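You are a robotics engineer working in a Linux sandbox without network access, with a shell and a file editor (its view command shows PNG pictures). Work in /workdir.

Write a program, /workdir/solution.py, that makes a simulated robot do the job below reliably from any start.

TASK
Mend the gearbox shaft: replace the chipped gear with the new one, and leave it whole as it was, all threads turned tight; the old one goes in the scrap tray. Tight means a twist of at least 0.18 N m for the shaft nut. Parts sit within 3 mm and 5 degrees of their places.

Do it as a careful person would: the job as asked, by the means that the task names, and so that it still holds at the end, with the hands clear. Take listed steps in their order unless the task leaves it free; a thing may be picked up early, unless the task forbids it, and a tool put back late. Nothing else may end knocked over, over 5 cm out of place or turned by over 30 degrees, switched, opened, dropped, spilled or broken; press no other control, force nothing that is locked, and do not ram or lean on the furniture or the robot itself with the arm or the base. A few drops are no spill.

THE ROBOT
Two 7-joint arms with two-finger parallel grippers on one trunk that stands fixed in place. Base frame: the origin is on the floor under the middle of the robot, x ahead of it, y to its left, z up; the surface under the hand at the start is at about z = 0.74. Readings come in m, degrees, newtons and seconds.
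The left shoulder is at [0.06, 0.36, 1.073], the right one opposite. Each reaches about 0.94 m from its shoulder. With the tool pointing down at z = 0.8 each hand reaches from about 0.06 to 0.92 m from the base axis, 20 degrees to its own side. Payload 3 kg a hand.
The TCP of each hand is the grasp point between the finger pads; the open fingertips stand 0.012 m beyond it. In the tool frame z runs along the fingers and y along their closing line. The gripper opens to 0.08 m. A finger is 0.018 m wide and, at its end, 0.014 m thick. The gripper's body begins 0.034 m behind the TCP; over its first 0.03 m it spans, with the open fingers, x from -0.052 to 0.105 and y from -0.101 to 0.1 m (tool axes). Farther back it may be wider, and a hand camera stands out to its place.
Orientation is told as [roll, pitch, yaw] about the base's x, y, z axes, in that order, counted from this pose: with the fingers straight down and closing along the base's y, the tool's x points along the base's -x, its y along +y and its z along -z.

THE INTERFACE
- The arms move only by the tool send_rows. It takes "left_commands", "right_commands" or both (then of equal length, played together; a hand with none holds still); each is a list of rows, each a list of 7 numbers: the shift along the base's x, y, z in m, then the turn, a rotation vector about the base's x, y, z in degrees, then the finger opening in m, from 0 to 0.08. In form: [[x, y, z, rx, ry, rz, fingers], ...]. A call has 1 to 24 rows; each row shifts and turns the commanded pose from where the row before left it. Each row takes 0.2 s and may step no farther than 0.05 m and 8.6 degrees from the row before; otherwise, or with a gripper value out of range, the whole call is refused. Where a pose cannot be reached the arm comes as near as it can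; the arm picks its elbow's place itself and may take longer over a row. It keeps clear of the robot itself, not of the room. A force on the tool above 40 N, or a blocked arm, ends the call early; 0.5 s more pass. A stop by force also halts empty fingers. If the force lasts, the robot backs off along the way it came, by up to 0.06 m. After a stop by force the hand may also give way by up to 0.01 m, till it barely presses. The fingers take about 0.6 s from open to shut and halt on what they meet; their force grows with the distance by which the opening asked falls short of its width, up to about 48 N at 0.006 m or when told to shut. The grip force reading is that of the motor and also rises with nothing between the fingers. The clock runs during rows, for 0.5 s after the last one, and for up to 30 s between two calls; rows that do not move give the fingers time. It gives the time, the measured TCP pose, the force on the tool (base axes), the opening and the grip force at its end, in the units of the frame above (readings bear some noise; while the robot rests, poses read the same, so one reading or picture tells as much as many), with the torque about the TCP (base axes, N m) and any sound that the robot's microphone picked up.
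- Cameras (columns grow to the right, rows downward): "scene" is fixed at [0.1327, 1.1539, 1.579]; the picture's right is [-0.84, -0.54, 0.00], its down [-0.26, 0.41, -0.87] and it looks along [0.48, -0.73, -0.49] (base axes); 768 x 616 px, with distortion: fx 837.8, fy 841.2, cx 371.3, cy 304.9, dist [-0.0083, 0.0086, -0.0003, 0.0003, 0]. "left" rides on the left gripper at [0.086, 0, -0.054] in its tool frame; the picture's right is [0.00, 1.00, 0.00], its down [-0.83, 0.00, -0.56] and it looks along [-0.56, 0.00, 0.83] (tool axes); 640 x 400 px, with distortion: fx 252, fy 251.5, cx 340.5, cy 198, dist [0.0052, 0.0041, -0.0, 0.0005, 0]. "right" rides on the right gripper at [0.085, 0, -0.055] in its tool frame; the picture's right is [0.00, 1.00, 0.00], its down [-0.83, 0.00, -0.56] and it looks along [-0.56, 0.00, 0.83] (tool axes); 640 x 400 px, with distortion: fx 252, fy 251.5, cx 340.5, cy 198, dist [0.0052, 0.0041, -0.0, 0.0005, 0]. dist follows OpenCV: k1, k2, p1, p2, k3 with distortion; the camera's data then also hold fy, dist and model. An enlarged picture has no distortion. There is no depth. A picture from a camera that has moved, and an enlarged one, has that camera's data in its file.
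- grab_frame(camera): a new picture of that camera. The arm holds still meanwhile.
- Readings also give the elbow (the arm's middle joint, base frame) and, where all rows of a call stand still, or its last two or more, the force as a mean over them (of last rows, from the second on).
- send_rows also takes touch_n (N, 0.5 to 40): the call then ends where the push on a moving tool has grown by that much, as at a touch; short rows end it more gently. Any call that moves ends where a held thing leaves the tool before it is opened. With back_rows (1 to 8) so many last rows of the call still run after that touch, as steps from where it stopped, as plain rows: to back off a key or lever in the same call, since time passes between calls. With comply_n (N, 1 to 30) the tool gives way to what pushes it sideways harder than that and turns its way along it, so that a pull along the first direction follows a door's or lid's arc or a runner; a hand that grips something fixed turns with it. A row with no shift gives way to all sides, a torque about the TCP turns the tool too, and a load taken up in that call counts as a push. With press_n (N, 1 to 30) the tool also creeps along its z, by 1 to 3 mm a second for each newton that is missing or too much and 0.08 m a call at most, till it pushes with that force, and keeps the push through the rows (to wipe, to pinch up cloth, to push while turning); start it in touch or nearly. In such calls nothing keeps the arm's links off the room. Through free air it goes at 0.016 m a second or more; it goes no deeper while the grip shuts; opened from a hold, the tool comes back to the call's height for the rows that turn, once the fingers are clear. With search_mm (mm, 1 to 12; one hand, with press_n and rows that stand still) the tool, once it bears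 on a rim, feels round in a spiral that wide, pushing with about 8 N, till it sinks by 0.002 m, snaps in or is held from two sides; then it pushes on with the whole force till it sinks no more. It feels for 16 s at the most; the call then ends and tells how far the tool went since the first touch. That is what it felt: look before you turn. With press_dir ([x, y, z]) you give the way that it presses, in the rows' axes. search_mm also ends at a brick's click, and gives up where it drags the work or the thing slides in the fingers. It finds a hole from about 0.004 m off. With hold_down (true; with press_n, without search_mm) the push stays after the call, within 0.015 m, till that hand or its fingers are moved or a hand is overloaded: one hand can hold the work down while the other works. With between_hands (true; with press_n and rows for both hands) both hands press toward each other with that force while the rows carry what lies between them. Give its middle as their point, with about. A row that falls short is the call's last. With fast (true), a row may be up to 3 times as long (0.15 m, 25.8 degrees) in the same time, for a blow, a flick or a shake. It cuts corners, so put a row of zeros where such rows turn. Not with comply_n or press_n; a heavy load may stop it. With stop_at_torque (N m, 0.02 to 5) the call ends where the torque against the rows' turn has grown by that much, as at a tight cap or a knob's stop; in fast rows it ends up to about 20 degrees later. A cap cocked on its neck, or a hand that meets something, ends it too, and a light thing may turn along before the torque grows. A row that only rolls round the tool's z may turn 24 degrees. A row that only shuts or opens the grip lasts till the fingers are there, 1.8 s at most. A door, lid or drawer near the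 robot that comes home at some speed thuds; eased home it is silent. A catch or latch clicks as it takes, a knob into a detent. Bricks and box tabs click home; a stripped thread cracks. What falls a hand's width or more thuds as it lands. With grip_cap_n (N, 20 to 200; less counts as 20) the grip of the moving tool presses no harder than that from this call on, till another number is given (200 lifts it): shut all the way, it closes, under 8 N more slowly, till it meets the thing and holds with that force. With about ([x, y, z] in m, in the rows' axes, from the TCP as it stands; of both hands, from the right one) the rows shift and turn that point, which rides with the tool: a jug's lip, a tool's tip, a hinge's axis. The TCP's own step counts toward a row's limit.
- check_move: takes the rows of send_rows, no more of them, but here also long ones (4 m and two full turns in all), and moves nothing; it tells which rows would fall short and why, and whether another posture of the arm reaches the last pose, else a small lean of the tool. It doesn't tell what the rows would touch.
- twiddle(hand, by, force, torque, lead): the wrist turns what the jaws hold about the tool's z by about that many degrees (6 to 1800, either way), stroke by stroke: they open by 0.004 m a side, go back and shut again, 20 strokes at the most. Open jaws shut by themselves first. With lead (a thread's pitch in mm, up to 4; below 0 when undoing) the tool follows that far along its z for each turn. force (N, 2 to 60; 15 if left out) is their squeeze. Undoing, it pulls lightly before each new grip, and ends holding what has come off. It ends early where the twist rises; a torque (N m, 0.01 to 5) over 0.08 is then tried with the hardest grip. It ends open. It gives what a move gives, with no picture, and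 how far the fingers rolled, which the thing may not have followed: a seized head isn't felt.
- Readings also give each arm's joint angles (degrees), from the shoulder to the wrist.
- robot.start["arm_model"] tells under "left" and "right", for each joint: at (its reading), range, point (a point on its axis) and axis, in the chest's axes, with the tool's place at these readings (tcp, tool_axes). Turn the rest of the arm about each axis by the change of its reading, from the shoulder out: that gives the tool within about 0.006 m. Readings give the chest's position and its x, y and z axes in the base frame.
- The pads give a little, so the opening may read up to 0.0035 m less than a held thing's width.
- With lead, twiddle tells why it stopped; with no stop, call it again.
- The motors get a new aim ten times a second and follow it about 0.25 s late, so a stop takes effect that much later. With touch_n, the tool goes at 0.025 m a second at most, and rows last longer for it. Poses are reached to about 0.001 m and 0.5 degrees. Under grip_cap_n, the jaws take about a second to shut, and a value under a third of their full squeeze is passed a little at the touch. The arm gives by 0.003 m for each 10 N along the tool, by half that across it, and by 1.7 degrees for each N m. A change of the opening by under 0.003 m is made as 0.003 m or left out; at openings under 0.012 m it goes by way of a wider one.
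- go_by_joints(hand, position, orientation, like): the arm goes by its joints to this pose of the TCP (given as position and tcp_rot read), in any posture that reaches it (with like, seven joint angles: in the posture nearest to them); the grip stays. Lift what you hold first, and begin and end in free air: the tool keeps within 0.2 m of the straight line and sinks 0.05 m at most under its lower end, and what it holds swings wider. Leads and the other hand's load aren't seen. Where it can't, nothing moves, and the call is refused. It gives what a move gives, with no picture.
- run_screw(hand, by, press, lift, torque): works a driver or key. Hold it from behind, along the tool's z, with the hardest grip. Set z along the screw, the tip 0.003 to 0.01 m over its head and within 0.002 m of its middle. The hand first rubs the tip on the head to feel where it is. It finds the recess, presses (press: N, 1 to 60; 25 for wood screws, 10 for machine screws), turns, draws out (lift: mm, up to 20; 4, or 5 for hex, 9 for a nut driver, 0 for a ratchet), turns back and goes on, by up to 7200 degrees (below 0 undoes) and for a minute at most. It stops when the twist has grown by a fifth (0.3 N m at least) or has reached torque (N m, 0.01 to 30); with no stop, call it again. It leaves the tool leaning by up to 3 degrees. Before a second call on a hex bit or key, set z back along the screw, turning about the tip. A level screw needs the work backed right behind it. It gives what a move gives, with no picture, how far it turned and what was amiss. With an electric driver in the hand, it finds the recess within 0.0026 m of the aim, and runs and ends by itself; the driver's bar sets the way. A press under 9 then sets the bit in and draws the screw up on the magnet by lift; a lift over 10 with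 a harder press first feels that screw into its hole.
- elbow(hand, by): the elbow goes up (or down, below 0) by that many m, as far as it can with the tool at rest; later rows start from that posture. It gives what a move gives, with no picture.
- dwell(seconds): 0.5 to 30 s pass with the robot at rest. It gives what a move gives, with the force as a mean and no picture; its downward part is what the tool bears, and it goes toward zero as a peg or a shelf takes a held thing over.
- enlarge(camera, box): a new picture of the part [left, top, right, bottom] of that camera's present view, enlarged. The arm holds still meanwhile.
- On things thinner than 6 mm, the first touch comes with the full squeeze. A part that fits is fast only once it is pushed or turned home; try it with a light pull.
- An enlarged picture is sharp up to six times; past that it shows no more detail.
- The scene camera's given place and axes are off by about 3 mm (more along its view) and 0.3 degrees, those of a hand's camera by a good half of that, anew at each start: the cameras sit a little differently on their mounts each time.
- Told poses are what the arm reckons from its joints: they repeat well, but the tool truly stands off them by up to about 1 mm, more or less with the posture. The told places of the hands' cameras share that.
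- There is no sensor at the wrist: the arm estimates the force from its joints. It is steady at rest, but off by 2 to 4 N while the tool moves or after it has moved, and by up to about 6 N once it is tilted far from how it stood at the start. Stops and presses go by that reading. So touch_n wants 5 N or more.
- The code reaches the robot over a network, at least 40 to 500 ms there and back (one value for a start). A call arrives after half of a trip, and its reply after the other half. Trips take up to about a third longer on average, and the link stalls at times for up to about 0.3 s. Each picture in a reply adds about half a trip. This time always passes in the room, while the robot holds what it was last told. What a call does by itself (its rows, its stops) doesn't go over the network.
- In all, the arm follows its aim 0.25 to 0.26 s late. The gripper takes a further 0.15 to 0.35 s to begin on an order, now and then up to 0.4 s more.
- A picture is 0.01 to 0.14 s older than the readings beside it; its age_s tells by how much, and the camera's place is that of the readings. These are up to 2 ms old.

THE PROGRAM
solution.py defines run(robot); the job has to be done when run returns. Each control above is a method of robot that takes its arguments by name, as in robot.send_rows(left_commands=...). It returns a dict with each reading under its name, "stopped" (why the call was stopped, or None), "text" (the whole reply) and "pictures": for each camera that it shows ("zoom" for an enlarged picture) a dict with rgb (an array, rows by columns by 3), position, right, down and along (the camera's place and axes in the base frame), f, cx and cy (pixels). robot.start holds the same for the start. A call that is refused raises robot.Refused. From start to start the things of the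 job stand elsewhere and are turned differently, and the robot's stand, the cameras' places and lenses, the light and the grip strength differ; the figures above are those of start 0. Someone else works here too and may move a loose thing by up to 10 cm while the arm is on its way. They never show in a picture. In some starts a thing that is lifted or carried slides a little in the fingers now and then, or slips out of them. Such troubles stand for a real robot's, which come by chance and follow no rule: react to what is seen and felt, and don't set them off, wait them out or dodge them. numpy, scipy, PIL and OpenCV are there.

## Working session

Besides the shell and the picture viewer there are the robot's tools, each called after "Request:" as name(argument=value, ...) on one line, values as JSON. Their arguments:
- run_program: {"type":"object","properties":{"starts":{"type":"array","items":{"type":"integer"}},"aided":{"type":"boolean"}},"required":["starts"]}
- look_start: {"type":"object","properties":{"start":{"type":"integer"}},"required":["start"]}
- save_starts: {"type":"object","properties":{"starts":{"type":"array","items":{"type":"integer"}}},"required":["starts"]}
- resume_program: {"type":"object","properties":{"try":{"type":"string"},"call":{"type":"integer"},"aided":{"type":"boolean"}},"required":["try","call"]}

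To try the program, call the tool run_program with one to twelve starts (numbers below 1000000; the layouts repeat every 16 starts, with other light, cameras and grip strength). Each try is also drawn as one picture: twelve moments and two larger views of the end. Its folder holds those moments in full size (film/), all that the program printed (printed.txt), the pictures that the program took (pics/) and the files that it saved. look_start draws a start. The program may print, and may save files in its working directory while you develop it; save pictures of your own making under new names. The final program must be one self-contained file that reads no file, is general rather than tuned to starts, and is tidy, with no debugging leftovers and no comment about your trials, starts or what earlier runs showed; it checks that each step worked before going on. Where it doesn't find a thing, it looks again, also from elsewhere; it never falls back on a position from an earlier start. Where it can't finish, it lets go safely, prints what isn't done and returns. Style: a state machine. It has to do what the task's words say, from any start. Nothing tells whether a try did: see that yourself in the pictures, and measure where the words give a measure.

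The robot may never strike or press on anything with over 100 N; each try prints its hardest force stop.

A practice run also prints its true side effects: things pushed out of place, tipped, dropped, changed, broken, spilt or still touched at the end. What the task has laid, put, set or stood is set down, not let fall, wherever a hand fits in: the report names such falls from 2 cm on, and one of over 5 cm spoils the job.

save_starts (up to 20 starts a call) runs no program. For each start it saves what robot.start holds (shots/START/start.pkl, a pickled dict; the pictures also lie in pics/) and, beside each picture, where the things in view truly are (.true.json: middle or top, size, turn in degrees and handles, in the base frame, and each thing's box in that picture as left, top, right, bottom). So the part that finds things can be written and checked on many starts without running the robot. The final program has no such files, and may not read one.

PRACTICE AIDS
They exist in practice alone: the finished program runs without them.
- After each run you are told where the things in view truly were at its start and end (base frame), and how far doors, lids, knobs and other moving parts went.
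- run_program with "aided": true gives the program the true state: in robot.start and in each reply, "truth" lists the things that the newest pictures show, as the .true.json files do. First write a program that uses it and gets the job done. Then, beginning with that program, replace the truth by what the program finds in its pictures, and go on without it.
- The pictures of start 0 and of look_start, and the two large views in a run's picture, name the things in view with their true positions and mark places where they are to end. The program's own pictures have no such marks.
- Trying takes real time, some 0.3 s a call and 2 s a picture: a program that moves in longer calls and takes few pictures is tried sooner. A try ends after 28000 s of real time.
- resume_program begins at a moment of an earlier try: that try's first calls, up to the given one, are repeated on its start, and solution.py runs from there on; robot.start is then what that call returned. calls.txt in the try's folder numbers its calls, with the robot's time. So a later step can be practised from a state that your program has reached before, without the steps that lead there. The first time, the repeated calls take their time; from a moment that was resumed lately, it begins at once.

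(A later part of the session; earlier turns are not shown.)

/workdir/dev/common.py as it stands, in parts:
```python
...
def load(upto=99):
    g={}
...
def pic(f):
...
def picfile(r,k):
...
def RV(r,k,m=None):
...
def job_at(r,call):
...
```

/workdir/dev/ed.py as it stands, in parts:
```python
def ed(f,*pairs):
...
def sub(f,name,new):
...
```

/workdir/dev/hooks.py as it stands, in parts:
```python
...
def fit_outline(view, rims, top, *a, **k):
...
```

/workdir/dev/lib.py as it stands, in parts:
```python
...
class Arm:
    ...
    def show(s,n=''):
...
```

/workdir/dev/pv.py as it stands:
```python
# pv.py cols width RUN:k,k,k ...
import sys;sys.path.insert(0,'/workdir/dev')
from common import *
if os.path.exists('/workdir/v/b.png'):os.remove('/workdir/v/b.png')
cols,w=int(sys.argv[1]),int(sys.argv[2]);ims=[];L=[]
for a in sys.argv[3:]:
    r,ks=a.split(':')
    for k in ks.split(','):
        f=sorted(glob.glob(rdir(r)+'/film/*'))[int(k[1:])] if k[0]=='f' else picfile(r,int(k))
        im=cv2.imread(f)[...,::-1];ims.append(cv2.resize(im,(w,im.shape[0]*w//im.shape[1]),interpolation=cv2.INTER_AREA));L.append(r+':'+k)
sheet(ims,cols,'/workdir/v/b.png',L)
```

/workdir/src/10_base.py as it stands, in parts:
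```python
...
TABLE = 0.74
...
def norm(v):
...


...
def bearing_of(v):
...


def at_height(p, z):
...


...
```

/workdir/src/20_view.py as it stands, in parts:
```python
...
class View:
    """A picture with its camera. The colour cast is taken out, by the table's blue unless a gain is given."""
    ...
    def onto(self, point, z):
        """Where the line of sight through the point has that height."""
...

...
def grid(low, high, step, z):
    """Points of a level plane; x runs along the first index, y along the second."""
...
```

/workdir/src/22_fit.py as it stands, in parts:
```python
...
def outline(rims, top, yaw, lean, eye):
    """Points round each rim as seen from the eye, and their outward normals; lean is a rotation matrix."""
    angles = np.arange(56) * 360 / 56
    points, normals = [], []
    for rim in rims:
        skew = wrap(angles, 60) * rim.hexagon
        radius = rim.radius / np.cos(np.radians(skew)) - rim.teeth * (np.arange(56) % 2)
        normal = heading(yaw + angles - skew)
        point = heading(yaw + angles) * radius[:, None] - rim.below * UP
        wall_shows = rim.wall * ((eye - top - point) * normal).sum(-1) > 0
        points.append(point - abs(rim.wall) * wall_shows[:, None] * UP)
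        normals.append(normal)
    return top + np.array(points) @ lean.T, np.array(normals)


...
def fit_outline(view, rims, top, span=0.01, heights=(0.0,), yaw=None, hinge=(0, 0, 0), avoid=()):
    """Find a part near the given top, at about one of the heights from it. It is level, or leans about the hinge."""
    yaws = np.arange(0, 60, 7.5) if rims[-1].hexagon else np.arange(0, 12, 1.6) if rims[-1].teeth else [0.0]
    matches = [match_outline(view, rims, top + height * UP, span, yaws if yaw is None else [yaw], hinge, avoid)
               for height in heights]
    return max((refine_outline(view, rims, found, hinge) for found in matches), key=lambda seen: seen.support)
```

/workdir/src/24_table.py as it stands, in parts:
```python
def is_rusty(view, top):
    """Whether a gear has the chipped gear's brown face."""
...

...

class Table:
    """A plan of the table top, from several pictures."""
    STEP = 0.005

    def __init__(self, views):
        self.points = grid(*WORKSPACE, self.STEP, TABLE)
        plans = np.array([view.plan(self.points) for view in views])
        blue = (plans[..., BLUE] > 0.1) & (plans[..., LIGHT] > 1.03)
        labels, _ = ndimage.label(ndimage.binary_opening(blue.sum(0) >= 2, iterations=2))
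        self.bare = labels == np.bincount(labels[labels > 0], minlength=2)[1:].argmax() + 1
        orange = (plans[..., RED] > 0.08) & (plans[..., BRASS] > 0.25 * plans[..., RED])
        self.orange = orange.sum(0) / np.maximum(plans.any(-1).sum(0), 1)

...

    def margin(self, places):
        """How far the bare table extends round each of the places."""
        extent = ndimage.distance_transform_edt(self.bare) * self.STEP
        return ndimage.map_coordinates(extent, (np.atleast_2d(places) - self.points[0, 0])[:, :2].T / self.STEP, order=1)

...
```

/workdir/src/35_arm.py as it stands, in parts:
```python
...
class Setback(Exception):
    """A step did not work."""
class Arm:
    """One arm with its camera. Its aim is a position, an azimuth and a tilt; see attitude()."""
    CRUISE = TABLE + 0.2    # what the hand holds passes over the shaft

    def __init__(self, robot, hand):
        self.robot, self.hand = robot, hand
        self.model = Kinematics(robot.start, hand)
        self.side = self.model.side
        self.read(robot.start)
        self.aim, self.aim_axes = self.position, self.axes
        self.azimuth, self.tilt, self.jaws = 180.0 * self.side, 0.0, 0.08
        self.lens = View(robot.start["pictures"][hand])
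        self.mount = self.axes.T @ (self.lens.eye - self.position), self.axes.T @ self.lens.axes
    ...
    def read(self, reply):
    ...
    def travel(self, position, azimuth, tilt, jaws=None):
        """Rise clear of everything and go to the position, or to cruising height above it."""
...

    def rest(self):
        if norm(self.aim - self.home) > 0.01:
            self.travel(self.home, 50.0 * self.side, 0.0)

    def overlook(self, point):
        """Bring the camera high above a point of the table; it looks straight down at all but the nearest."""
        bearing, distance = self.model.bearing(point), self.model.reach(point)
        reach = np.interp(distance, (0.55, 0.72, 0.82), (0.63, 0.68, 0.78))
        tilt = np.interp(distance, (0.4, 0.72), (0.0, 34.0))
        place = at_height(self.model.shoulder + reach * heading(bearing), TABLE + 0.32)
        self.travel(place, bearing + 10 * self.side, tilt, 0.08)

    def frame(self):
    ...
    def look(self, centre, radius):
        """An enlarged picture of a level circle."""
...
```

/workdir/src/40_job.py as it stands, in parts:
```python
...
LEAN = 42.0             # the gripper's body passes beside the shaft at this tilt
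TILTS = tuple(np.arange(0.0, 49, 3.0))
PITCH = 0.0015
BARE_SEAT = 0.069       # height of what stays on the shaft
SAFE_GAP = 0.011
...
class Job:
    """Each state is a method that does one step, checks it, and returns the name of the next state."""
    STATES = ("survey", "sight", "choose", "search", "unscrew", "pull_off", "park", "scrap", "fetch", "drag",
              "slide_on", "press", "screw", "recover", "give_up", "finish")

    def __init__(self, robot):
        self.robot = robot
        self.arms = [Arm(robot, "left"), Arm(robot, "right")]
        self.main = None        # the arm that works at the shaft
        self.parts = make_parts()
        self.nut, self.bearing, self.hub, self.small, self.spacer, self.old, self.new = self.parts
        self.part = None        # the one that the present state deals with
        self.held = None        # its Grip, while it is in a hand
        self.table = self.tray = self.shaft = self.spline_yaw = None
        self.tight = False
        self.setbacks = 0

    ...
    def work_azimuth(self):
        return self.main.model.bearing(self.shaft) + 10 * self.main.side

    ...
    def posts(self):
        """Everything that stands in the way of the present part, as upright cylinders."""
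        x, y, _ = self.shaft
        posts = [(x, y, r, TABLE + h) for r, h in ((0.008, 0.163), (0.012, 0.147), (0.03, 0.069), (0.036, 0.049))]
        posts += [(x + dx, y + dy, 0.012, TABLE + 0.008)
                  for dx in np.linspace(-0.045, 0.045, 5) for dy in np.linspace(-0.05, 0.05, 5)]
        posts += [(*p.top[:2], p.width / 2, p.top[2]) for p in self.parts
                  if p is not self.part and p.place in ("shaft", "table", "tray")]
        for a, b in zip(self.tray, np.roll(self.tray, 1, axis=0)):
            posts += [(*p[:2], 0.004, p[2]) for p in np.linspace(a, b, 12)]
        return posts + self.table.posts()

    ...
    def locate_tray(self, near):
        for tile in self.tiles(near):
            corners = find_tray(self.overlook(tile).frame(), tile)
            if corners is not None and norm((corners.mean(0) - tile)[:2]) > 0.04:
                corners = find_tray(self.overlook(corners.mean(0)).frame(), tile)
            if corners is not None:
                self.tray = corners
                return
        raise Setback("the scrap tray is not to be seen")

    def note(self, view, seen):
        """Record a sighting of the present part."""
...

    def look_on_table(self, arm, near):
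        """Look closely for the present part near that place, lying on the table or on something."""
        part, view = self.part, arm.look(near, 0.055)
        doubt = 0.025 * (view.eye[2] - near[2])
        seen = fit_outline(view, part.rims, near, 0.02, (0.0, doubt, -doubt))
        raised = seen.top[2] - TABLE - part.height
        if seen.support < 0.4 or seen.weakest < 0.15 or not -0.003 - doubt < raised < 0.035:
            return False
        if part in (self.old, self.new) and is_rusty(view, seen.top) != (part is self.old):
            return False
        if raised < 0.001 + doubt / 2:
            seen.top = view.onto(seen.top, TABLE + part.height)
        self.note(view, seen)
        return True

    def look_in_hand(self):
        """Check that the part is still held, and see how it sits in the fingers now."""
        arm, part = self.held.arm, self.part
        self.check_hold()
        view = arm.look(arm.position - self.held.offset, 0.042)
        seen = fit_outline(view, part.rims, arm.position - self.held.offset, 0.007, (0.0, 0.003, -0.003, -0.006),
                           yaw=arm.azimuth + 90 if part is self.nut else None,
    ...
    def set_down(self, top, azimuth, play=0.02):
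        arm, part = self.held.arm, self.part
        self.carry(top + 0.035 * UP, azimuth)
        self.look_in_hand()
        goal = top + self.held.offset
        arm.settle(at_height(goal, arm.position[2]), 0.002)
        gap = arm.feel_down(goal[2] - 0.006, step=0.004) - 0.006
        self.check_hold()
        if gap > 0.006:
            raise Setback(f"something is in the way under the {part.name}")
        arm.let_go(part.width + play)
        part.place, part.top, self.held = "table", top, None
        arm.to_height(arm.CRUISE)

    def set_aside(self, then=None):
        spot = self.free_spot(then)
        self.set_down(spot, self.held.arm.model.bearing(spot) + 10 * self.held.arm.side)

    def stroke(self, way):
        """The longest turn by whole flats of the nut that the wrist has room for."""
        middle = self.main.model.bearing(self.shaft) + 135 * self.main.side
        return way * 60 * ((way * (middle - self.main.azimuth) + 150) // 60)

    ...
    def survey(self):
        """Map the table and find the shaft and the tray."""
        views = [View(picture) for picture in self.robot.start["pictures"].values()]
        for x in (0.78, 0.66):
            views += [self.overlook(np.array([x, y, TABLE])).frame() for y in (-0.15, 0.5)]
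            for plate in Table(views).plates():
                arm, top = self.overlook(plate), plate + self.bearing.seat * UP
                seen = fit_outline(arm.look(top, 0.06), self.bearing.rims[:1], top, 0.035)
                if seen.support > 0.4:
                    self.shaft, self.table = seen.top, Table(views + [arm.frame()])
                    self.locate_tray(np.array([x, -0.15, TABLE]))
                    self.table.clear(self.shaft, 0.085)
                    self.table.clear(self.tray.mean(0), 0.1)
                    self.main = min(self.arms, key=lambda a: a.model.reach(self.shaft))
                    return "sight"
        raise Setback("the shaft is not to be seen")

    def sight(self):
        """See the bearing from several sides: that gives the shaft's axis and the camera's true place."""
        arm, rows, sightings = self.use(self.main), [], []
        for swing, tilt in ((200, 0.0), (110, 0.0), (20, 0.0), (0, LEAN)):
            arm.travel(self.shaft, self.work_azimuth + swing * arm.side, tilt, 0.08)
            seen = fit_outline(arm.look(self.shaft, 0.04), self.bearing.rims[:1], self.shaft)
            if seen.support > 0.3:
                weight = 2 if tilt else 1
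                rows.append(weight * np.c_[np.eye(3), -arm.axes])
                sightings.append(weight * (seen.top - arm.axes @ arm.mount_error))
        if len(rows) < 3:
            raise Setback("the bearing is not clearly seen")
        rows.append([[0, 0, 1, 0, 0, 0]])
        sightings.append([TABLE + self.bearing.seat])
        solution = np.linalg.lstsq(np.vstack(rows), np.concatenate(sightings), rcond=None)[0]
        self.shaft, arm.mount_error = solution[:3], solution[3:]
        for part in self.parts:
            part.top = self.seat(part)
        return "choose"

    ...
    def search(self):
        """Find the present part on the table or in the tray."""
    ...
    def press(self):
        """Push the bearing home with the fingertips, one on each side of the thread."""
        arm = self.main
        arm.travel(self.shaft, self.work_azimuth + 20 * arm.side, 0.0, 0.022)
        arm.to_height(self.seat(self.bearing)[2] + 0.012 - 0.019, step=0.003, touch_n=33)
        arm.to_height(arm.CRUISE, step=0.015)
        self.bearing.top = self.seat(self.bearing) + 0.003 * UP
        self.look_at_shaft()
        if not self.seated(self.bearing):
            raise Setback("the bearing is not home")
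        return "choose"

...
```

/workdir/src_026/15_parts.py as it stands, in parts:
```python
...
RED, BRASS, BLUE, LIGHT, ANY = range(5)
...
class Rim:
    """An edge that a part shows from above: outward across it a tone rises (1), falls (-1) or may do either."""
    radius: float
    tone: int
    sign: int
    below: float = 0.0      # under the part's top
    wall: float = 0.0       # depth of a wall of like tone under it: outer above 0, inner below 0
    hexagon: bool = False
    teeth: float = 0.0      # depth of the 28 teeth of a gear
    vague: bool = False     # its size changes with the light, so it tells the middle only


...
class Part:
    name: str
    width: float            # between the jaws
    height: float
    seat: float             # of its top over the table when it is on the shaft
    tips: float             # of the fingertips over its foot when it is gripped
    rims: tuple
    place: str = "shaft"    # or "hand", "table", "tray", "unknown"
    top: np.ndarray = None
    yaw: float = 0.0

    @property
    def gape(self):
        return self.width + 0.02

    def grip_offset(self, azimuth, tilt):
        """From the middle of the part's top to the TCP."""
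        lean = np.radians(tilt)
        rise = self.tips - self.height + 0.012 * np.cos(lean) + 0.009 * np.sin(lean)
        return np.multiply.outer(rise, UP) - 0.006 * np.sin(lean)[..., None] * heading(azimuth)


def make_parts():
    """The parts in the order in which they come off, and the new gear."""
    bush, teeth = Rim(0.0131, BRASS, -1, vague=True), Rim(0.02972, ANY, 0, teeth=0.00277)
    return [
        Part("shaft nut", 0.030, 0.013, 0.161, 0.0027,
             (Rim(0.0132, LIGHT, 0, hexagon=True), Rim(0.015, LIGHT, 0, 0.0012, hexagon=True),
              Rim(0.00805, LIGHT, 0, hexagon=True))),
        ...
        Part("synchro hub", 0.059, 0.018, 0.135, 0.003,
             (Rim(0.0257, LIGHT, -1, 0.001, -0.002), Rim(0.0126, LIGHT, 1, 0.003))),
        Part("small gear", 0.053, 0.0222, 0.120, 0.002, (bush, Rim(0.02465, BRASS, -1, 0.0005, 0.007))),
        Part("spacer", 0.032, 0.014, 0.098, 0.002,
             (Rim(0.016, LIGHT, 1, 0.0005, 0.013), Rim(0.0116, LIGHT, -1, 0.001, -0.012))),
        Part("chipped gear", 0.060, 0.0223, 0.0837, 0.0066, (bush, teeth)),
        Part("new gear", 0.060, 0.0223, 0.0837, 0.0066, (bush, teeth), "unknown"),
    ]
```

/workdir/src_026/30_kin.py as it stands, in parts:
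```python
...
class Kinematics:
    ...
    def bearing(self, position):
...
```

View /workdir/v/b.png

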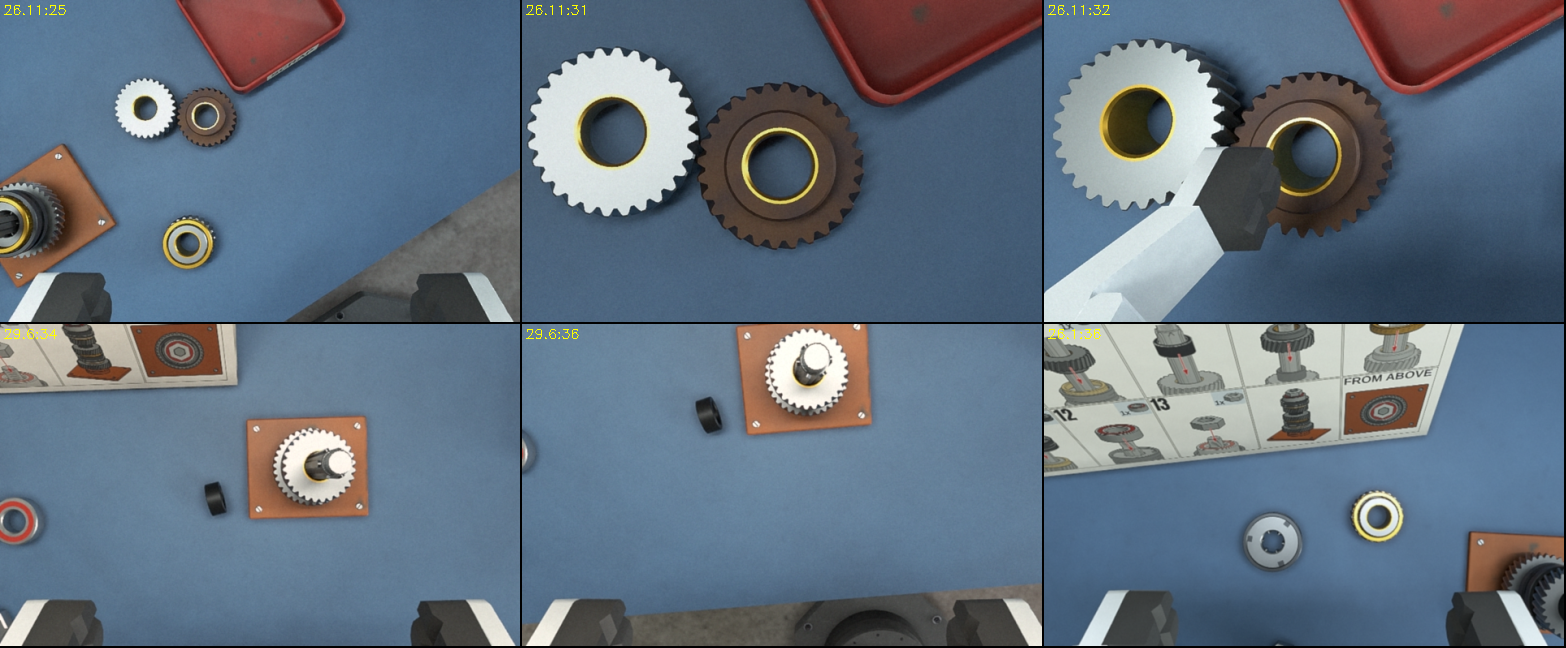

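```bash
cd /workdir && rm -rf src_029 && cp -r src src_029 && python - <<'E'
import sys;sys.path.insert(0,'dev')
from ed import *
ed(15,'''    teeth: float = 0.0      # depth of the 28 teeth of a gear
''','''    teeth: int = 0
''',
'''    rims: tuple
    place: str = "shaft"    # or "hand", "table", "tray", "unknown"
''','''    rims: tuple
    back: tuple = ()        # its rims when it lies upside down, if they differ
    place: str = "shaft"    # or "hand", "table", "tray", "unknown"
    pose: str = "flat"      # or "leaning", "on edge", "upside down"
''',
'''    """The parts in the order in which they come off, and the new gear."""
    bush, teeth = Rim(0.0131, BRASS, -1, vague=True), Rim(0.02972, ANY, 0, teeth=0.00277)
''','''    """The parts in the order in which they come off, and the new gear. The small gear carries the synchro ring."""
''',
'''def make_parts():''','''BUSH = Rim(0.0131, BRASS, -1, vague=True)
RING = Rim(0.02465, BRASS, -1, 0.0005, 0.007)


def gear_rims(teeth, cone_up):
    return BUSH, Rim({28: 0.02972, 24: 0.0262}[teeth], ANY, 0, 0.009 * cone_up, teeth=teeth)


def make_ring():
    return Part("synchro ring", 0.049, 0.0075, 0.120, 0.0012, (RING, Rim(0.0195, BRASS, 1, 0.0005, -0.007)))


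def make_parts():''',
'''(bush, Rim(0.02465, BRASS, -1, 0.0005, 0.007))),''','''(BUSH, RING), gear_rims(24, False)),''',
'''0.0066, (bush, teeth)),''','''0.0066, gear_rims(28, False), gear_rims(28, True)),''',
'''0.0066, (bush, teeth), "unknown"),''','''0.0066, gear_rims(28, False), gear_rims(28, True), "unknown"),''')
ed(22,'''    angles = np.arange(56) * 360 / 56
    points, normals = [], []
    for rim in rims:
''','''    points, normals = [], []
    for rim in rims:
        angles = np.arange(56) * 180 / (rim.teeth or 28)
''','''- rim.teeth * (np.arange(56) % 2)''','''- 0.00277 * bool(rim.teeth) * (np.arange(56) % 2)''',
'''    yaws = np.arange(0, 60, 7.5) if rims[-1].hexagon else np.arange(0, 12, 1.6) if rims[-1].teeth else [0.0]
''','''    repeats = 6 if rims[-1].hexagon else rims[-1].teeth
    yaws = np.arange(8) * 45 / repeats if repeats else [0.0]
''')
ed(24,'''class Table:''','''def find_stray(view, table, near, width, posts):
    """A thing of that width on the table that is none of the posts: its middle, its short side and that side's bearing."""
    points = grid(near - 0.125, near + 0.125, 0.001, TABLE + width / 2)
    plan = view.plan(points)
    shade = plan[..., LIGHT] - np.median(plan[..., LIGHT][plan[..., BLUE] > 0.1])
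    stray = ((plan[..., BLUE] < 0.09) | (shade < -0.2)) & plan.any(-1)
    stray &= table.margin(view.onto(points, TABLE).reshape(-1, 3)).reshape(stray.shape) > 0.005
    for x, y, radius, top in posts:
        for z in np.arange(top, TABLE, -0.01):
            stray &= norm(view.onto(points, z) - (x, y, z)) > radius + 0.003
    labels, count = ndimage.label(ndimage.binary_opening(ndimage.binary_closing(stray, iterations=2)))
    for label in 1 + np.argsort(-ndimage.sum(stray, labels, np.arange(1, count + 1))):
        middle, sides, angle = cv2.minAreaRect(np.float32(points[labels == label][:, :2]))
        if 0.85 < max(sides) / width < 1.3 and min(sides) > 0.005:
            return at_height(middle, TABLE + width / 2), min(sides), angle + 90 * np.argmin(sides)
    return None


class Table:''',
'''    def margin(self, places):''','''    def block(self, centre, radius):
        self.bare &= norm((self.points - centre)[..., :2]) > radius

    def margin(self, places):''',
'''        return ndimage.map_coordinates(extent, (np.atleast_2d(places) - self.points[0, 0])[:, :2].T / self.STEP, order=1)''',
'''        return ndimage.map_coordinates(extent, (places - self.points[0, 0])[:, :2].T / self.STEP, order=1)''')
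E
cat > dev/stray.py <<'E'
import sys;sys.path.insert(0,'/workdir/dev')
from common import *
load()
import time
j=job_at('29.6',202)
for k,near in ((34,(0.7506,0.2155)),(36,(.66,.2)),(37,(.86,.2)),(38,(.66,.4)),(39,(.86,.4)),(41,(.66,0)),(42,(.66,0))):
    v=RV('29.6',k);t=time.time()
    c=v.eye+v.axes@np.r_[(v.size/2-v.middle)/v.focus,1];c=v.onto(c,.764)
    print(k,c,find_stray(v,j.table,c,.032,j.posts()),time.time()-t,len(j.posts()))
E
python dev/stray.py
```

```text
34 [0.7536 0.217  0.764 ] (array([0.7415, 0.2615, 0.756 ]), 0.016400981694459915, np.float64(105.25502681732178)) 12.889491081237793 468
36 [0.6714 0.199  0.764 ] (array([0.7418, 0.2615, 0.756 ]), 0.018675247207283974, np.float64(104.03604316711426)) 12.985792398452759 468
37 [0.862  0.2013 0.764 ] None 12.701353073120117 468
38 [0.6729 0.4047 0.764 ] None 12.751996994018555 468
39 [0.8602 0.4014 0.764 ] None 12.143338203430176 468
41 [0.8611 0.0014 0.764 ] None 12.911000967025757 468
42 [0.6667 0.6068 0.764 ] None 13.111466646194458 468
```

```bash
cd /workdir && python - <<'E'
import json,glob
for n in range(16):
    T={}
    for f in glob.glob(f'shots/{n}/pics/*.true.json'):
        d=json.load(open(f)); d=d if isinstance(d,list) else d.get('things',d)
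        for t in d: T[t['name']]=t
    if n==0: print([(k,v.get('size')) for k,v in T.items()])
    print(n,[(k[:12],[round(x,3) for x in v.get('centre',v.get('top',[]))][:2],v.get('yaw')) for k,v in T.items() if any(s in k for s in('shaft','tray','leaf','instr','new','plate')) and 'nut' not in k])
E
```

```text
[('large gear', [0.072, 0.072, 0.022]), ('synchro hub', [0.059, 0.059, 0.018]), ('brass synchro ring', [0.049, 0.049, 0.008]), ('new gear', [0.06, 0.06, 0.022]), ('black spacer', [0.032, 0.032, 0.014]), ('small gear', [0.053, 0.053, 0.022]), ('ball bearing', [0.047, 0.047, 0.015]), ('shaft nut', [0.03, 0.035, 0.013]), ('chipped gear', [0.06, 0.06, 0.022]), ('scrap tray', [0.13, 0.12, 0.03])]
0 [('new gear', [0.766, 0.011], -121.0), ('scrap tray', [0.82, -0.13], -90.0)]
1 [('new gear', [0.767, 0.023], -68.0), ('scrap tray', [0.82, -0.13], -90.0)]
2 [('new gear', [0.628, 0.014], -79.0), ('scrap tray', [0.82, -0.13], -90.0)]
3 [('new gear', [0.875, 0.119], -6.0), ('scrap tray', [0.82, -0.13], -90.0)]
4 [('new gear', [0.68, -0.079], -157.0), ('scrap tray', [0.82, -0.13], -90.0)]
5 [('new gear', [0.882, 0.073], -108.0), ('scrap tray', [0.82, -0.13], -90.0)]
6 [('new gear', [0.621, 0.06], -43.0), ('scrap tray', [0.82, -0.13], -90.0)]
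7 [('new gear', [0.714, 0.027], 102.0), ('scrap tray', [0.82, -0.13], -90.0)]
8 [('new gear', [0.667, 0.117], -2.0), ('scrap tray', [0.82, -0.13], -90.0)]
9 [('new gear', [0.858, -0.064], -120.0), ('scrap tray', [0.655, -0.175], -115.0)]
10 [('new gear', [0.665, 0.041], -10.0), ('scrap tray', [0.82, -0.13], -90.0)]
11 [('new gear', [0.8, 0.017], 116.0), ('scrap tray', [0.82, -0.13], -90.0)]
12 [('new gear', [0.727, 0.014], -82.0), ('scrap tray', [0.82, -0.13], -90.0)]
13 [('new gear', [0.864, 0.095], 8.0), ('scrap tray', [0.82, -0.13], -90.0)]
14 [('new gear', [0.682, -0.118], 41.0), ('scrap tray', [0.825, -0.081], -96.0)]
15 [('new gear', [0.825, 0.054], -41.0), ('scrap tray', [0.82, -0.13], -90.0)]
```

```bash
cd /workdir && python - <<'E'
import sys;sys.path.insert(0,'dev')
from ed import *
sub(24,'find_tray','''
def is_red(plan):
    return (plan[..., RED] > 0.1) & (plan[..., BRASS] < 0.2 * plan[..., RED])


def is_orange(plan):
    return (plan[..., RED] > 0.08) & (plan[..., BRASS] > 0.25 * plan[..., RED])


def find_box(view, near, has_colour):
    """The corners of the tray's rim or of the shaft's foot plate, level with the given place, if they show."""
    points = grid(near - 0.4, near + 0.4, 0.002, near[2])
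    for cells in patches(has_colour(view.plan(points))):
        box = cv2.minAreaRect(np.float32(points[cells][:, :2]))
        if 0.085 < min(box[1]) and max(box[1]) < 0.17 and cells.sum() > 1300:
            return np.c_[cv2.boxPoints(box), np.full(4, near[2])]
    return None
''')
sub(24,'find_stray','''
def find_stray(view, table, near, width, posts):
    """A thing of that width on the table that is none of the posts: its middle, short side and that side's bearing."""
    points = grid(near - 0.125, near + 0.125, 0.001, TABLE + width / 2)
    plan = view.plan(points)
    shade = plan[..., LIGHT] - np.median(plan[..., LIGHT][plan[..., BLUE] >= min(0.1, plan[..., BLUE].max())])
    known = np.uint8(table.margin(view.onto(points, TABLE).reshape(-1, 3)) < 0.005).reshape(shade.shape)
    for x, y, radius, top in posts:
        ends = (view.onto(np.array([[x, y, TABLE], [x, y, top]]), points[0, 0, 2]) - points[0, 0]) / 0.001
        cv2.line(known, *ends[:, 1::-1].astype(int).tolist(), 1, int(2200 * radius) + 8)
    for cells in patches(((plan[..., BLUE] < 0.09) | (shade < -0.2)) & plan.any(-1) & (known == 0)):
        middle, sides, angle = cv2.minAreaRect(np.float32(points[cells][:, :2]))
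        if 0.85 < max(sides) / width < 1.3 and min(sides) > 0.005:
            return at_height(middle, points[0, 0, 2]), min(sides), angle + 90 * np.argmin(sides)
    return None
''')
ed(24,'''def is_red(plan):''','''def patches(mask):
    """The connected parts of a mask, the largest first."""
    labels, _ = ndimage.label(ndimage.binary_opening(ndimage.binary_closing(mask, iterations=2)))
    return [labels == label for label in 1 + np.argsort(-np.bincount(labels.ravel())[1:])[:6]]


def is_red(plan):''',
'''        orange = (plans[..., RED] > 0.08) & (plans[..., BRASS] > 0.25 * plans[..., RED])
        self.orange = orange.sum(0) /''','''        self.orange = is_orange(plans).sum(0) /''')
E
python dev/stray.py; cat > dev/plate.py <<'E'
import sys;sys.path.insert(0,'/workdir/dev')
from common import *
load()
for d in sorted(glob.glob('runs/02[69]_*')):
    r=d[5:8]+'.'+d.split('start')[1]
    m=re.search(r'shaft \[(.*?)\]',open(d+'/log.txt').read());s=np.array(m.group(1).split(),float)
    v=View(pic(picfile(r,4)));c=find_box(v,at_height(s,.748),is_orange)
    v=View(pic(picfile(r,5)));t=find_box(v,np.array([.78,-.15,.77]),is_red)
    print(r,None if c is None else ((c.mean(0)-s)[:2].round(3),norm(c[1]-c[0]).round(3),norm(c[2]-c[1]).round(3),bearing_of(c[1]-c[0]).round()),None if t is None else (t.mean(0).round(3),norm(t[1]-t[0]).round(3),norm(t[2]-t[1]).round(3)))
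E
python dev/plate.py 2>&1 | sed 's/np.float64//g; s/array//g'
```

```text
34 [0.7536 0.217  0.764 ] (array([0.7415, 0.2615, 0.756 ]), 0.016400981694459915, np.float64(105.25502681732178)) 0.02169203758239746 468
36 [0.6714 0.199  0.764 ] (array([0.7418, 0.2615, 0.756 ]), 0.018675247207283974, np.float64(104.03604316711426)) 0.019787311553955078 468
37 [0.862  0.2013 0.764 ] None 0.020677804946899414 468
38 [0.6729 0.4047 0.764 ] None 0.020349979400634766 468
39 [0.8602 0.4014 0.764 ] None 0.0238802433013916 468
41 [0.8611 0.0014 0.764 ] None 0.021316051483154297 468
42 [0.6667 0.6068 0.764 ] None 0.02320575714111328 468
026.1 (([ 0.002, -0.   ]), (0.096), (0.116), (0.0)) (([ 0.817, -0.132,  0.77 ]), (0.118), (0.128))
026.11 (([0.003, 0.002]), (0.098), (0.116), (0.0)) (([ 0.818, -0.131,  0.77 ]), (0.12), (0.13))
026.13 (([0.003, 0.003]), (0.098), (0.118), (0.0)) (([ 0.82 , -0.131,  0.77 ]), (0.12), (0.13))
026.14 None (([ 0.825, -0.082,  0.77 ]), (0.12), (0.131))
026.15 (([0.002, 0.004]), (0.096), (0.116), (0.0)) (([ 0.818, -0.133,  0.77 ]), (0.13), (0.12))
026.2 None (([ 0.818, -0.131,  0.77 ]), (0.12), (0.13))
026.3 (([0.003, 0.005]), (0.098), (0.118), (0.0)) (([ 0.818, -0.131,  0.77 ]), (0.12), (0.13))
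026.4 (([0.005, 0.004]), (0.098), (0.116), (0.0)) (([ 0.818, -0.129,  0.77 ]), (0.12), (0.13))
026.5 (([0.003, 0.002]), (0.116), (0.098), (-90.0)) (([ 0.82, -0.13,  0.77]), (0.12), (0.132))
026.6 None (([ 0.816, -0.13 ,  0.77 ]), (0.128), (0.12))
026.7 (([0.001, 0.003]), (0.098), (0.118), (0.0)) (([ 0.818, -0.131,  0.77 ]), (0.12), (0.13))
026.9 (([-0.003,  0.   ]), (0.116), (0.098), (-90.0)) (([ 0.653, -0.175,  0.77 ]), (0.122), (0.131))
029.10 (([0.   , 0.001]), (0.096), (0.118), (0.0)) (([ 0.818, -0.129,  0.77 ]), (0.12), (0.13))
029.11 (([0.002, 0.002]), (0.096), (0.116), (0.0)) (([ 0.818, -0.131,  0.77 ]), (0.12), (0.13))
029.12 (([0.002, 0.002]), (0.096), (0.116), (0.0)) (([ 0.82 , -0.131,  0.77 ]), (0.13), (0.12))
029.15 (([0.   , 0.004]), (0.096), (0.116), (0.0)) (([ 0.818, -0.133,  0.77 ]), (0.12), (0.13))
029.3 (([0.002, 0.006]), (0.096), (0.116), (0.0)) (([ 0.818, -0.131,  0.77 ]), (0.12), (0.13))
029.5 (([0.002, 0.003]), (0.096), (0.118), (0.0)) (([ 0.82, -0.13,  0.77]), (0.12), (0.132))
029.6 (([0.001, 0.002]), (0.116), (0.098), (-90.0)) (([ 0.816, -0.129,  0.77 ]), (0.12), (0.13))
029.7 (([-0.   ,  0.003]), (0.096), (0.118), (0.0)) (([ 0.818, -0.131,  0.77 ]), (0.12), (0.13))
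029.8 (([-0.001,  0.003]), (0.098), (0.118), (0.0)) (([ 0.819, -0.129,  0.77 ]), (0.118), (0.13))
029.9 (([-0.003, -0.   ]), (0.116), (0.098), (-90.0)) (([ 0.654, -0.175,  0.77 ]), (0.122), (0.131))
```

```bash
cd /workdir && for r in 14 2 6 7; do ls runs/026_start$r/pics/*.png | sed 's/.*\///' | head -9 | tr '\n' ' '; echo; done; python dev/pv.py 2 640 26.14:4 26.2:4 26.6:4 26.7:4
```

```text
000_left.png 000_right.png 000_scene.png 005_right.png 009_left.png 011_zoom.png 012_left.png 016_right.png 018_right.png 
000_left.png 000_right.png 000_scene.png 005_right.png 009_left.png 011_zoom.png 012_left.png 016_right.png 018_right.png 
000_left.png 000_right.png 000_scene.png 005_right.png 009_left.png 012_zoom.png 013_left.png 017_right.png 020_right.png 
000_left.png 000_right.png 000_scene.png 005_right.png 009_left.png 011_zoom.png 012_left.png 017_right.png 019_right.png 
```

View /workdir/v/b.png

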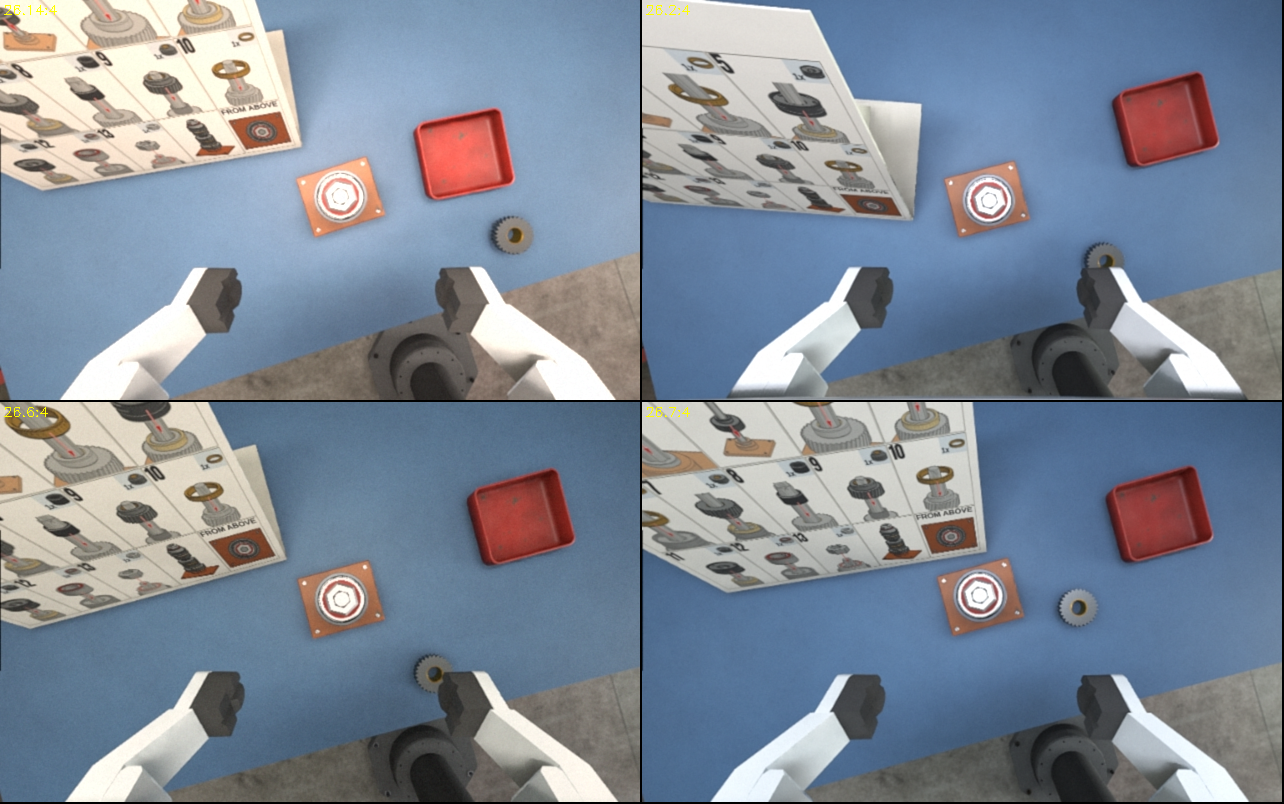

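```bash
cd /workdir && python - <<'E'
import sys;sys.path.insert(0,'dev')
from ed import *
sub(24,'is_red','')
sub(24,'find_box','''
def corners_of(points):
    """The smallest rectangle round level points."""
    return np.c_[cv2.boxPoints(cv2.minAreaRect(np.float32(points[:, :2]))), np.full(4, points[0, 2])]


def find_plate(view, shaft):
    """The corners of the shaft's orange foot plate, if the picture shows it."""
    points = grid(shaft - 0.08, shaft + 0.08, 0.002, TABLE + 0.008)
    cells = is_orange(view.plan(points)) & (norm((points - shaft)[..., :2]) < 0.08)
    return corners_of(points[cells]) if cells.sum() > 300 else None


def find_tray(view, near):
    """The corners of the red tray's rim, if the picture shows it."""
    points = grid(near - 0.4, near + 0.4, 0.002, TABLE + 0.03)
    plan = view.plan(points)
    for cells in patches((plan[..., RED] > 0.1) & (plan[..., BRASS] < 0.2 * plan[..., RED])):
        corners = corners_of(points[cells])
        if cells.sum() > 1500 and all(0.1 < side < 0.17 for side in norm(np.diff(corners, axis=0))):
            return corners
    return None
''')
ed(35,'''    def rest(self):''','''    def facing(self, point, swing=SWING):
        """The azimuth at that swing from the line between the shoulder and the point."""
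        return self.model.bearing(point) + swing * self.side

    def rest(self):''',
'''    CRUISE = TABLE + 0.2    # what the hand holds passes over the shaft
''','''    CRUISE = TABLE + 0.2    # what the hand holds passes over the shaft
    SWING = 35.0            # keeps the tilted tool out of line with the forearm
''',
'''        self.travel(place, bearing + 10 * self.side, tilt, 0.08)''','''        self.travel(place, self.facing(point, 10), tilt, 0.08)''')
ed(40,
'''TILTS = tuple(np.arange(0.0, 49, 3.0))
''','''TILTS = tuple(np.arange(0.0, 49, 3.0))
TIPPING = 52.0, -34.0, -22.0    # tilts at which a part is taken, stood on edge, and laid over
''',
'''        self.table = self.tray = self.shaft = self.spline_yaw = None''','''        self.table = self.tray = self.shaft = self.plate = self.spline_yaw = None''',
'''"slide_on", "press",''','''"lay_flat", "slide_on", "press",''',
'''        return self.main.model.bearing(self.shaft) + 10 * self.main.side''','''        return self.main.facing(self.shaft)''',
'''        posts += [(x + dx, y + dy, 0.012, TABLE + 0.008)
                  for dx in np.linspace(-0.045, 0.045, 5) for dy in np.linspace(-0.05, 0.05, 5)]
''','''        a, b, c, d = 0.85 * self.plate + 0.15 * self.plate.mean(0)
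        posts += [(*p[:2], 0.012, p[2]) for row in np.linspace(np.linspace(a, b, 7), np.linspace(d, c, 7), 7) for p in row]
''',
'''                if seen.support > 0.4:
                    self.shaft, self.table = seen.top, Table(views + [arm.frame()])
''','''                self.plate = find_plate(arm.frame(), seen.top)
                if seen.support > 0.4 and self.plate is not None:
                    self.shaft, self.table = seen.top, Table(views + [arm.lens])
''',
'''((200, 0.0), (110, 0.0), (20, 0.0), (0, LEAN))''','''((180, 0.0), (90, 0.0), (0, 0.0), (0, LEAN))''',
'''        arm.travel(self.shaft, self.work_azimuth + 20 * arm.side, 0.0, 0.022)''','''        arm.travel(self.shaft, self.work_azimuth, 0.0, 0.022)''',
'''        middle = self.main.model.bearing(self.shaft) + 135 * self.main.side
        return way * 60 * ((way * (middle - self.main.azimuth) + 150) // 60)''','''        return way * 60 * ((way * (self.main.facing(self.shaft, 135) - self.main.azimuth) + 150) // 60)''',
'''        self.set_down(spot, self.held.arm.model.bearing(spot) + 10 * self.held.arm.side)''','''        self.set_down(spot, self.held.arm.facing(spot))''',
'''            raise Setback(f"something is in the way under the {part.name}")''','''            self.table.block(top, 0.02)
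            raise Setback(f"something is in the way under the {part.name}")''',
)
sub(40,'look_on_table','''
    def look_on_table(self, arm, near):
        """Look closely for the present part near that place, lying level on the table or on something."""
        part, view = self.part, arm.look(near, 0.055)
        doubt, found = 0.025 * (view.eye[2] - near[2]), []
        for pose, rims in part.looks.items():
            seen = fit_outline(view, rims, near, 0.02, (0.0, doubt, -doubt))
            raised = seen.top[2] - TABLE - part.height
            if seen.support > 0.4 and seen.weakest > 0.15 and -0.003 - doubt < raised < 0.035:
                if raised < 0.001 + doubt / 2:
                    seen.top = view.onto(seen.top, TABLE + part.height)
                found.append((seen.support + seen.weakest - 100 * abs(raised), pose, seen))
        if not found:
            return False
        _, pose, seen = max(found, key=lambda f: f[0] + (part is self.small and f[1] == "flat"))
        if part in (self.old, self.new) and is_rusty(view, seen.top) != (part is self.old):
            return False
        part.pose = pose
        self.note(view, seen)
        return True
''')
E
sed -n '/def free_spot/,/^    # ---- handling/p' src/40_job.py | head -3
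```

```text
    def free_spot(self, then=None):
        """A place for the held part, where an arm and tilt named by then can take it up again.
```

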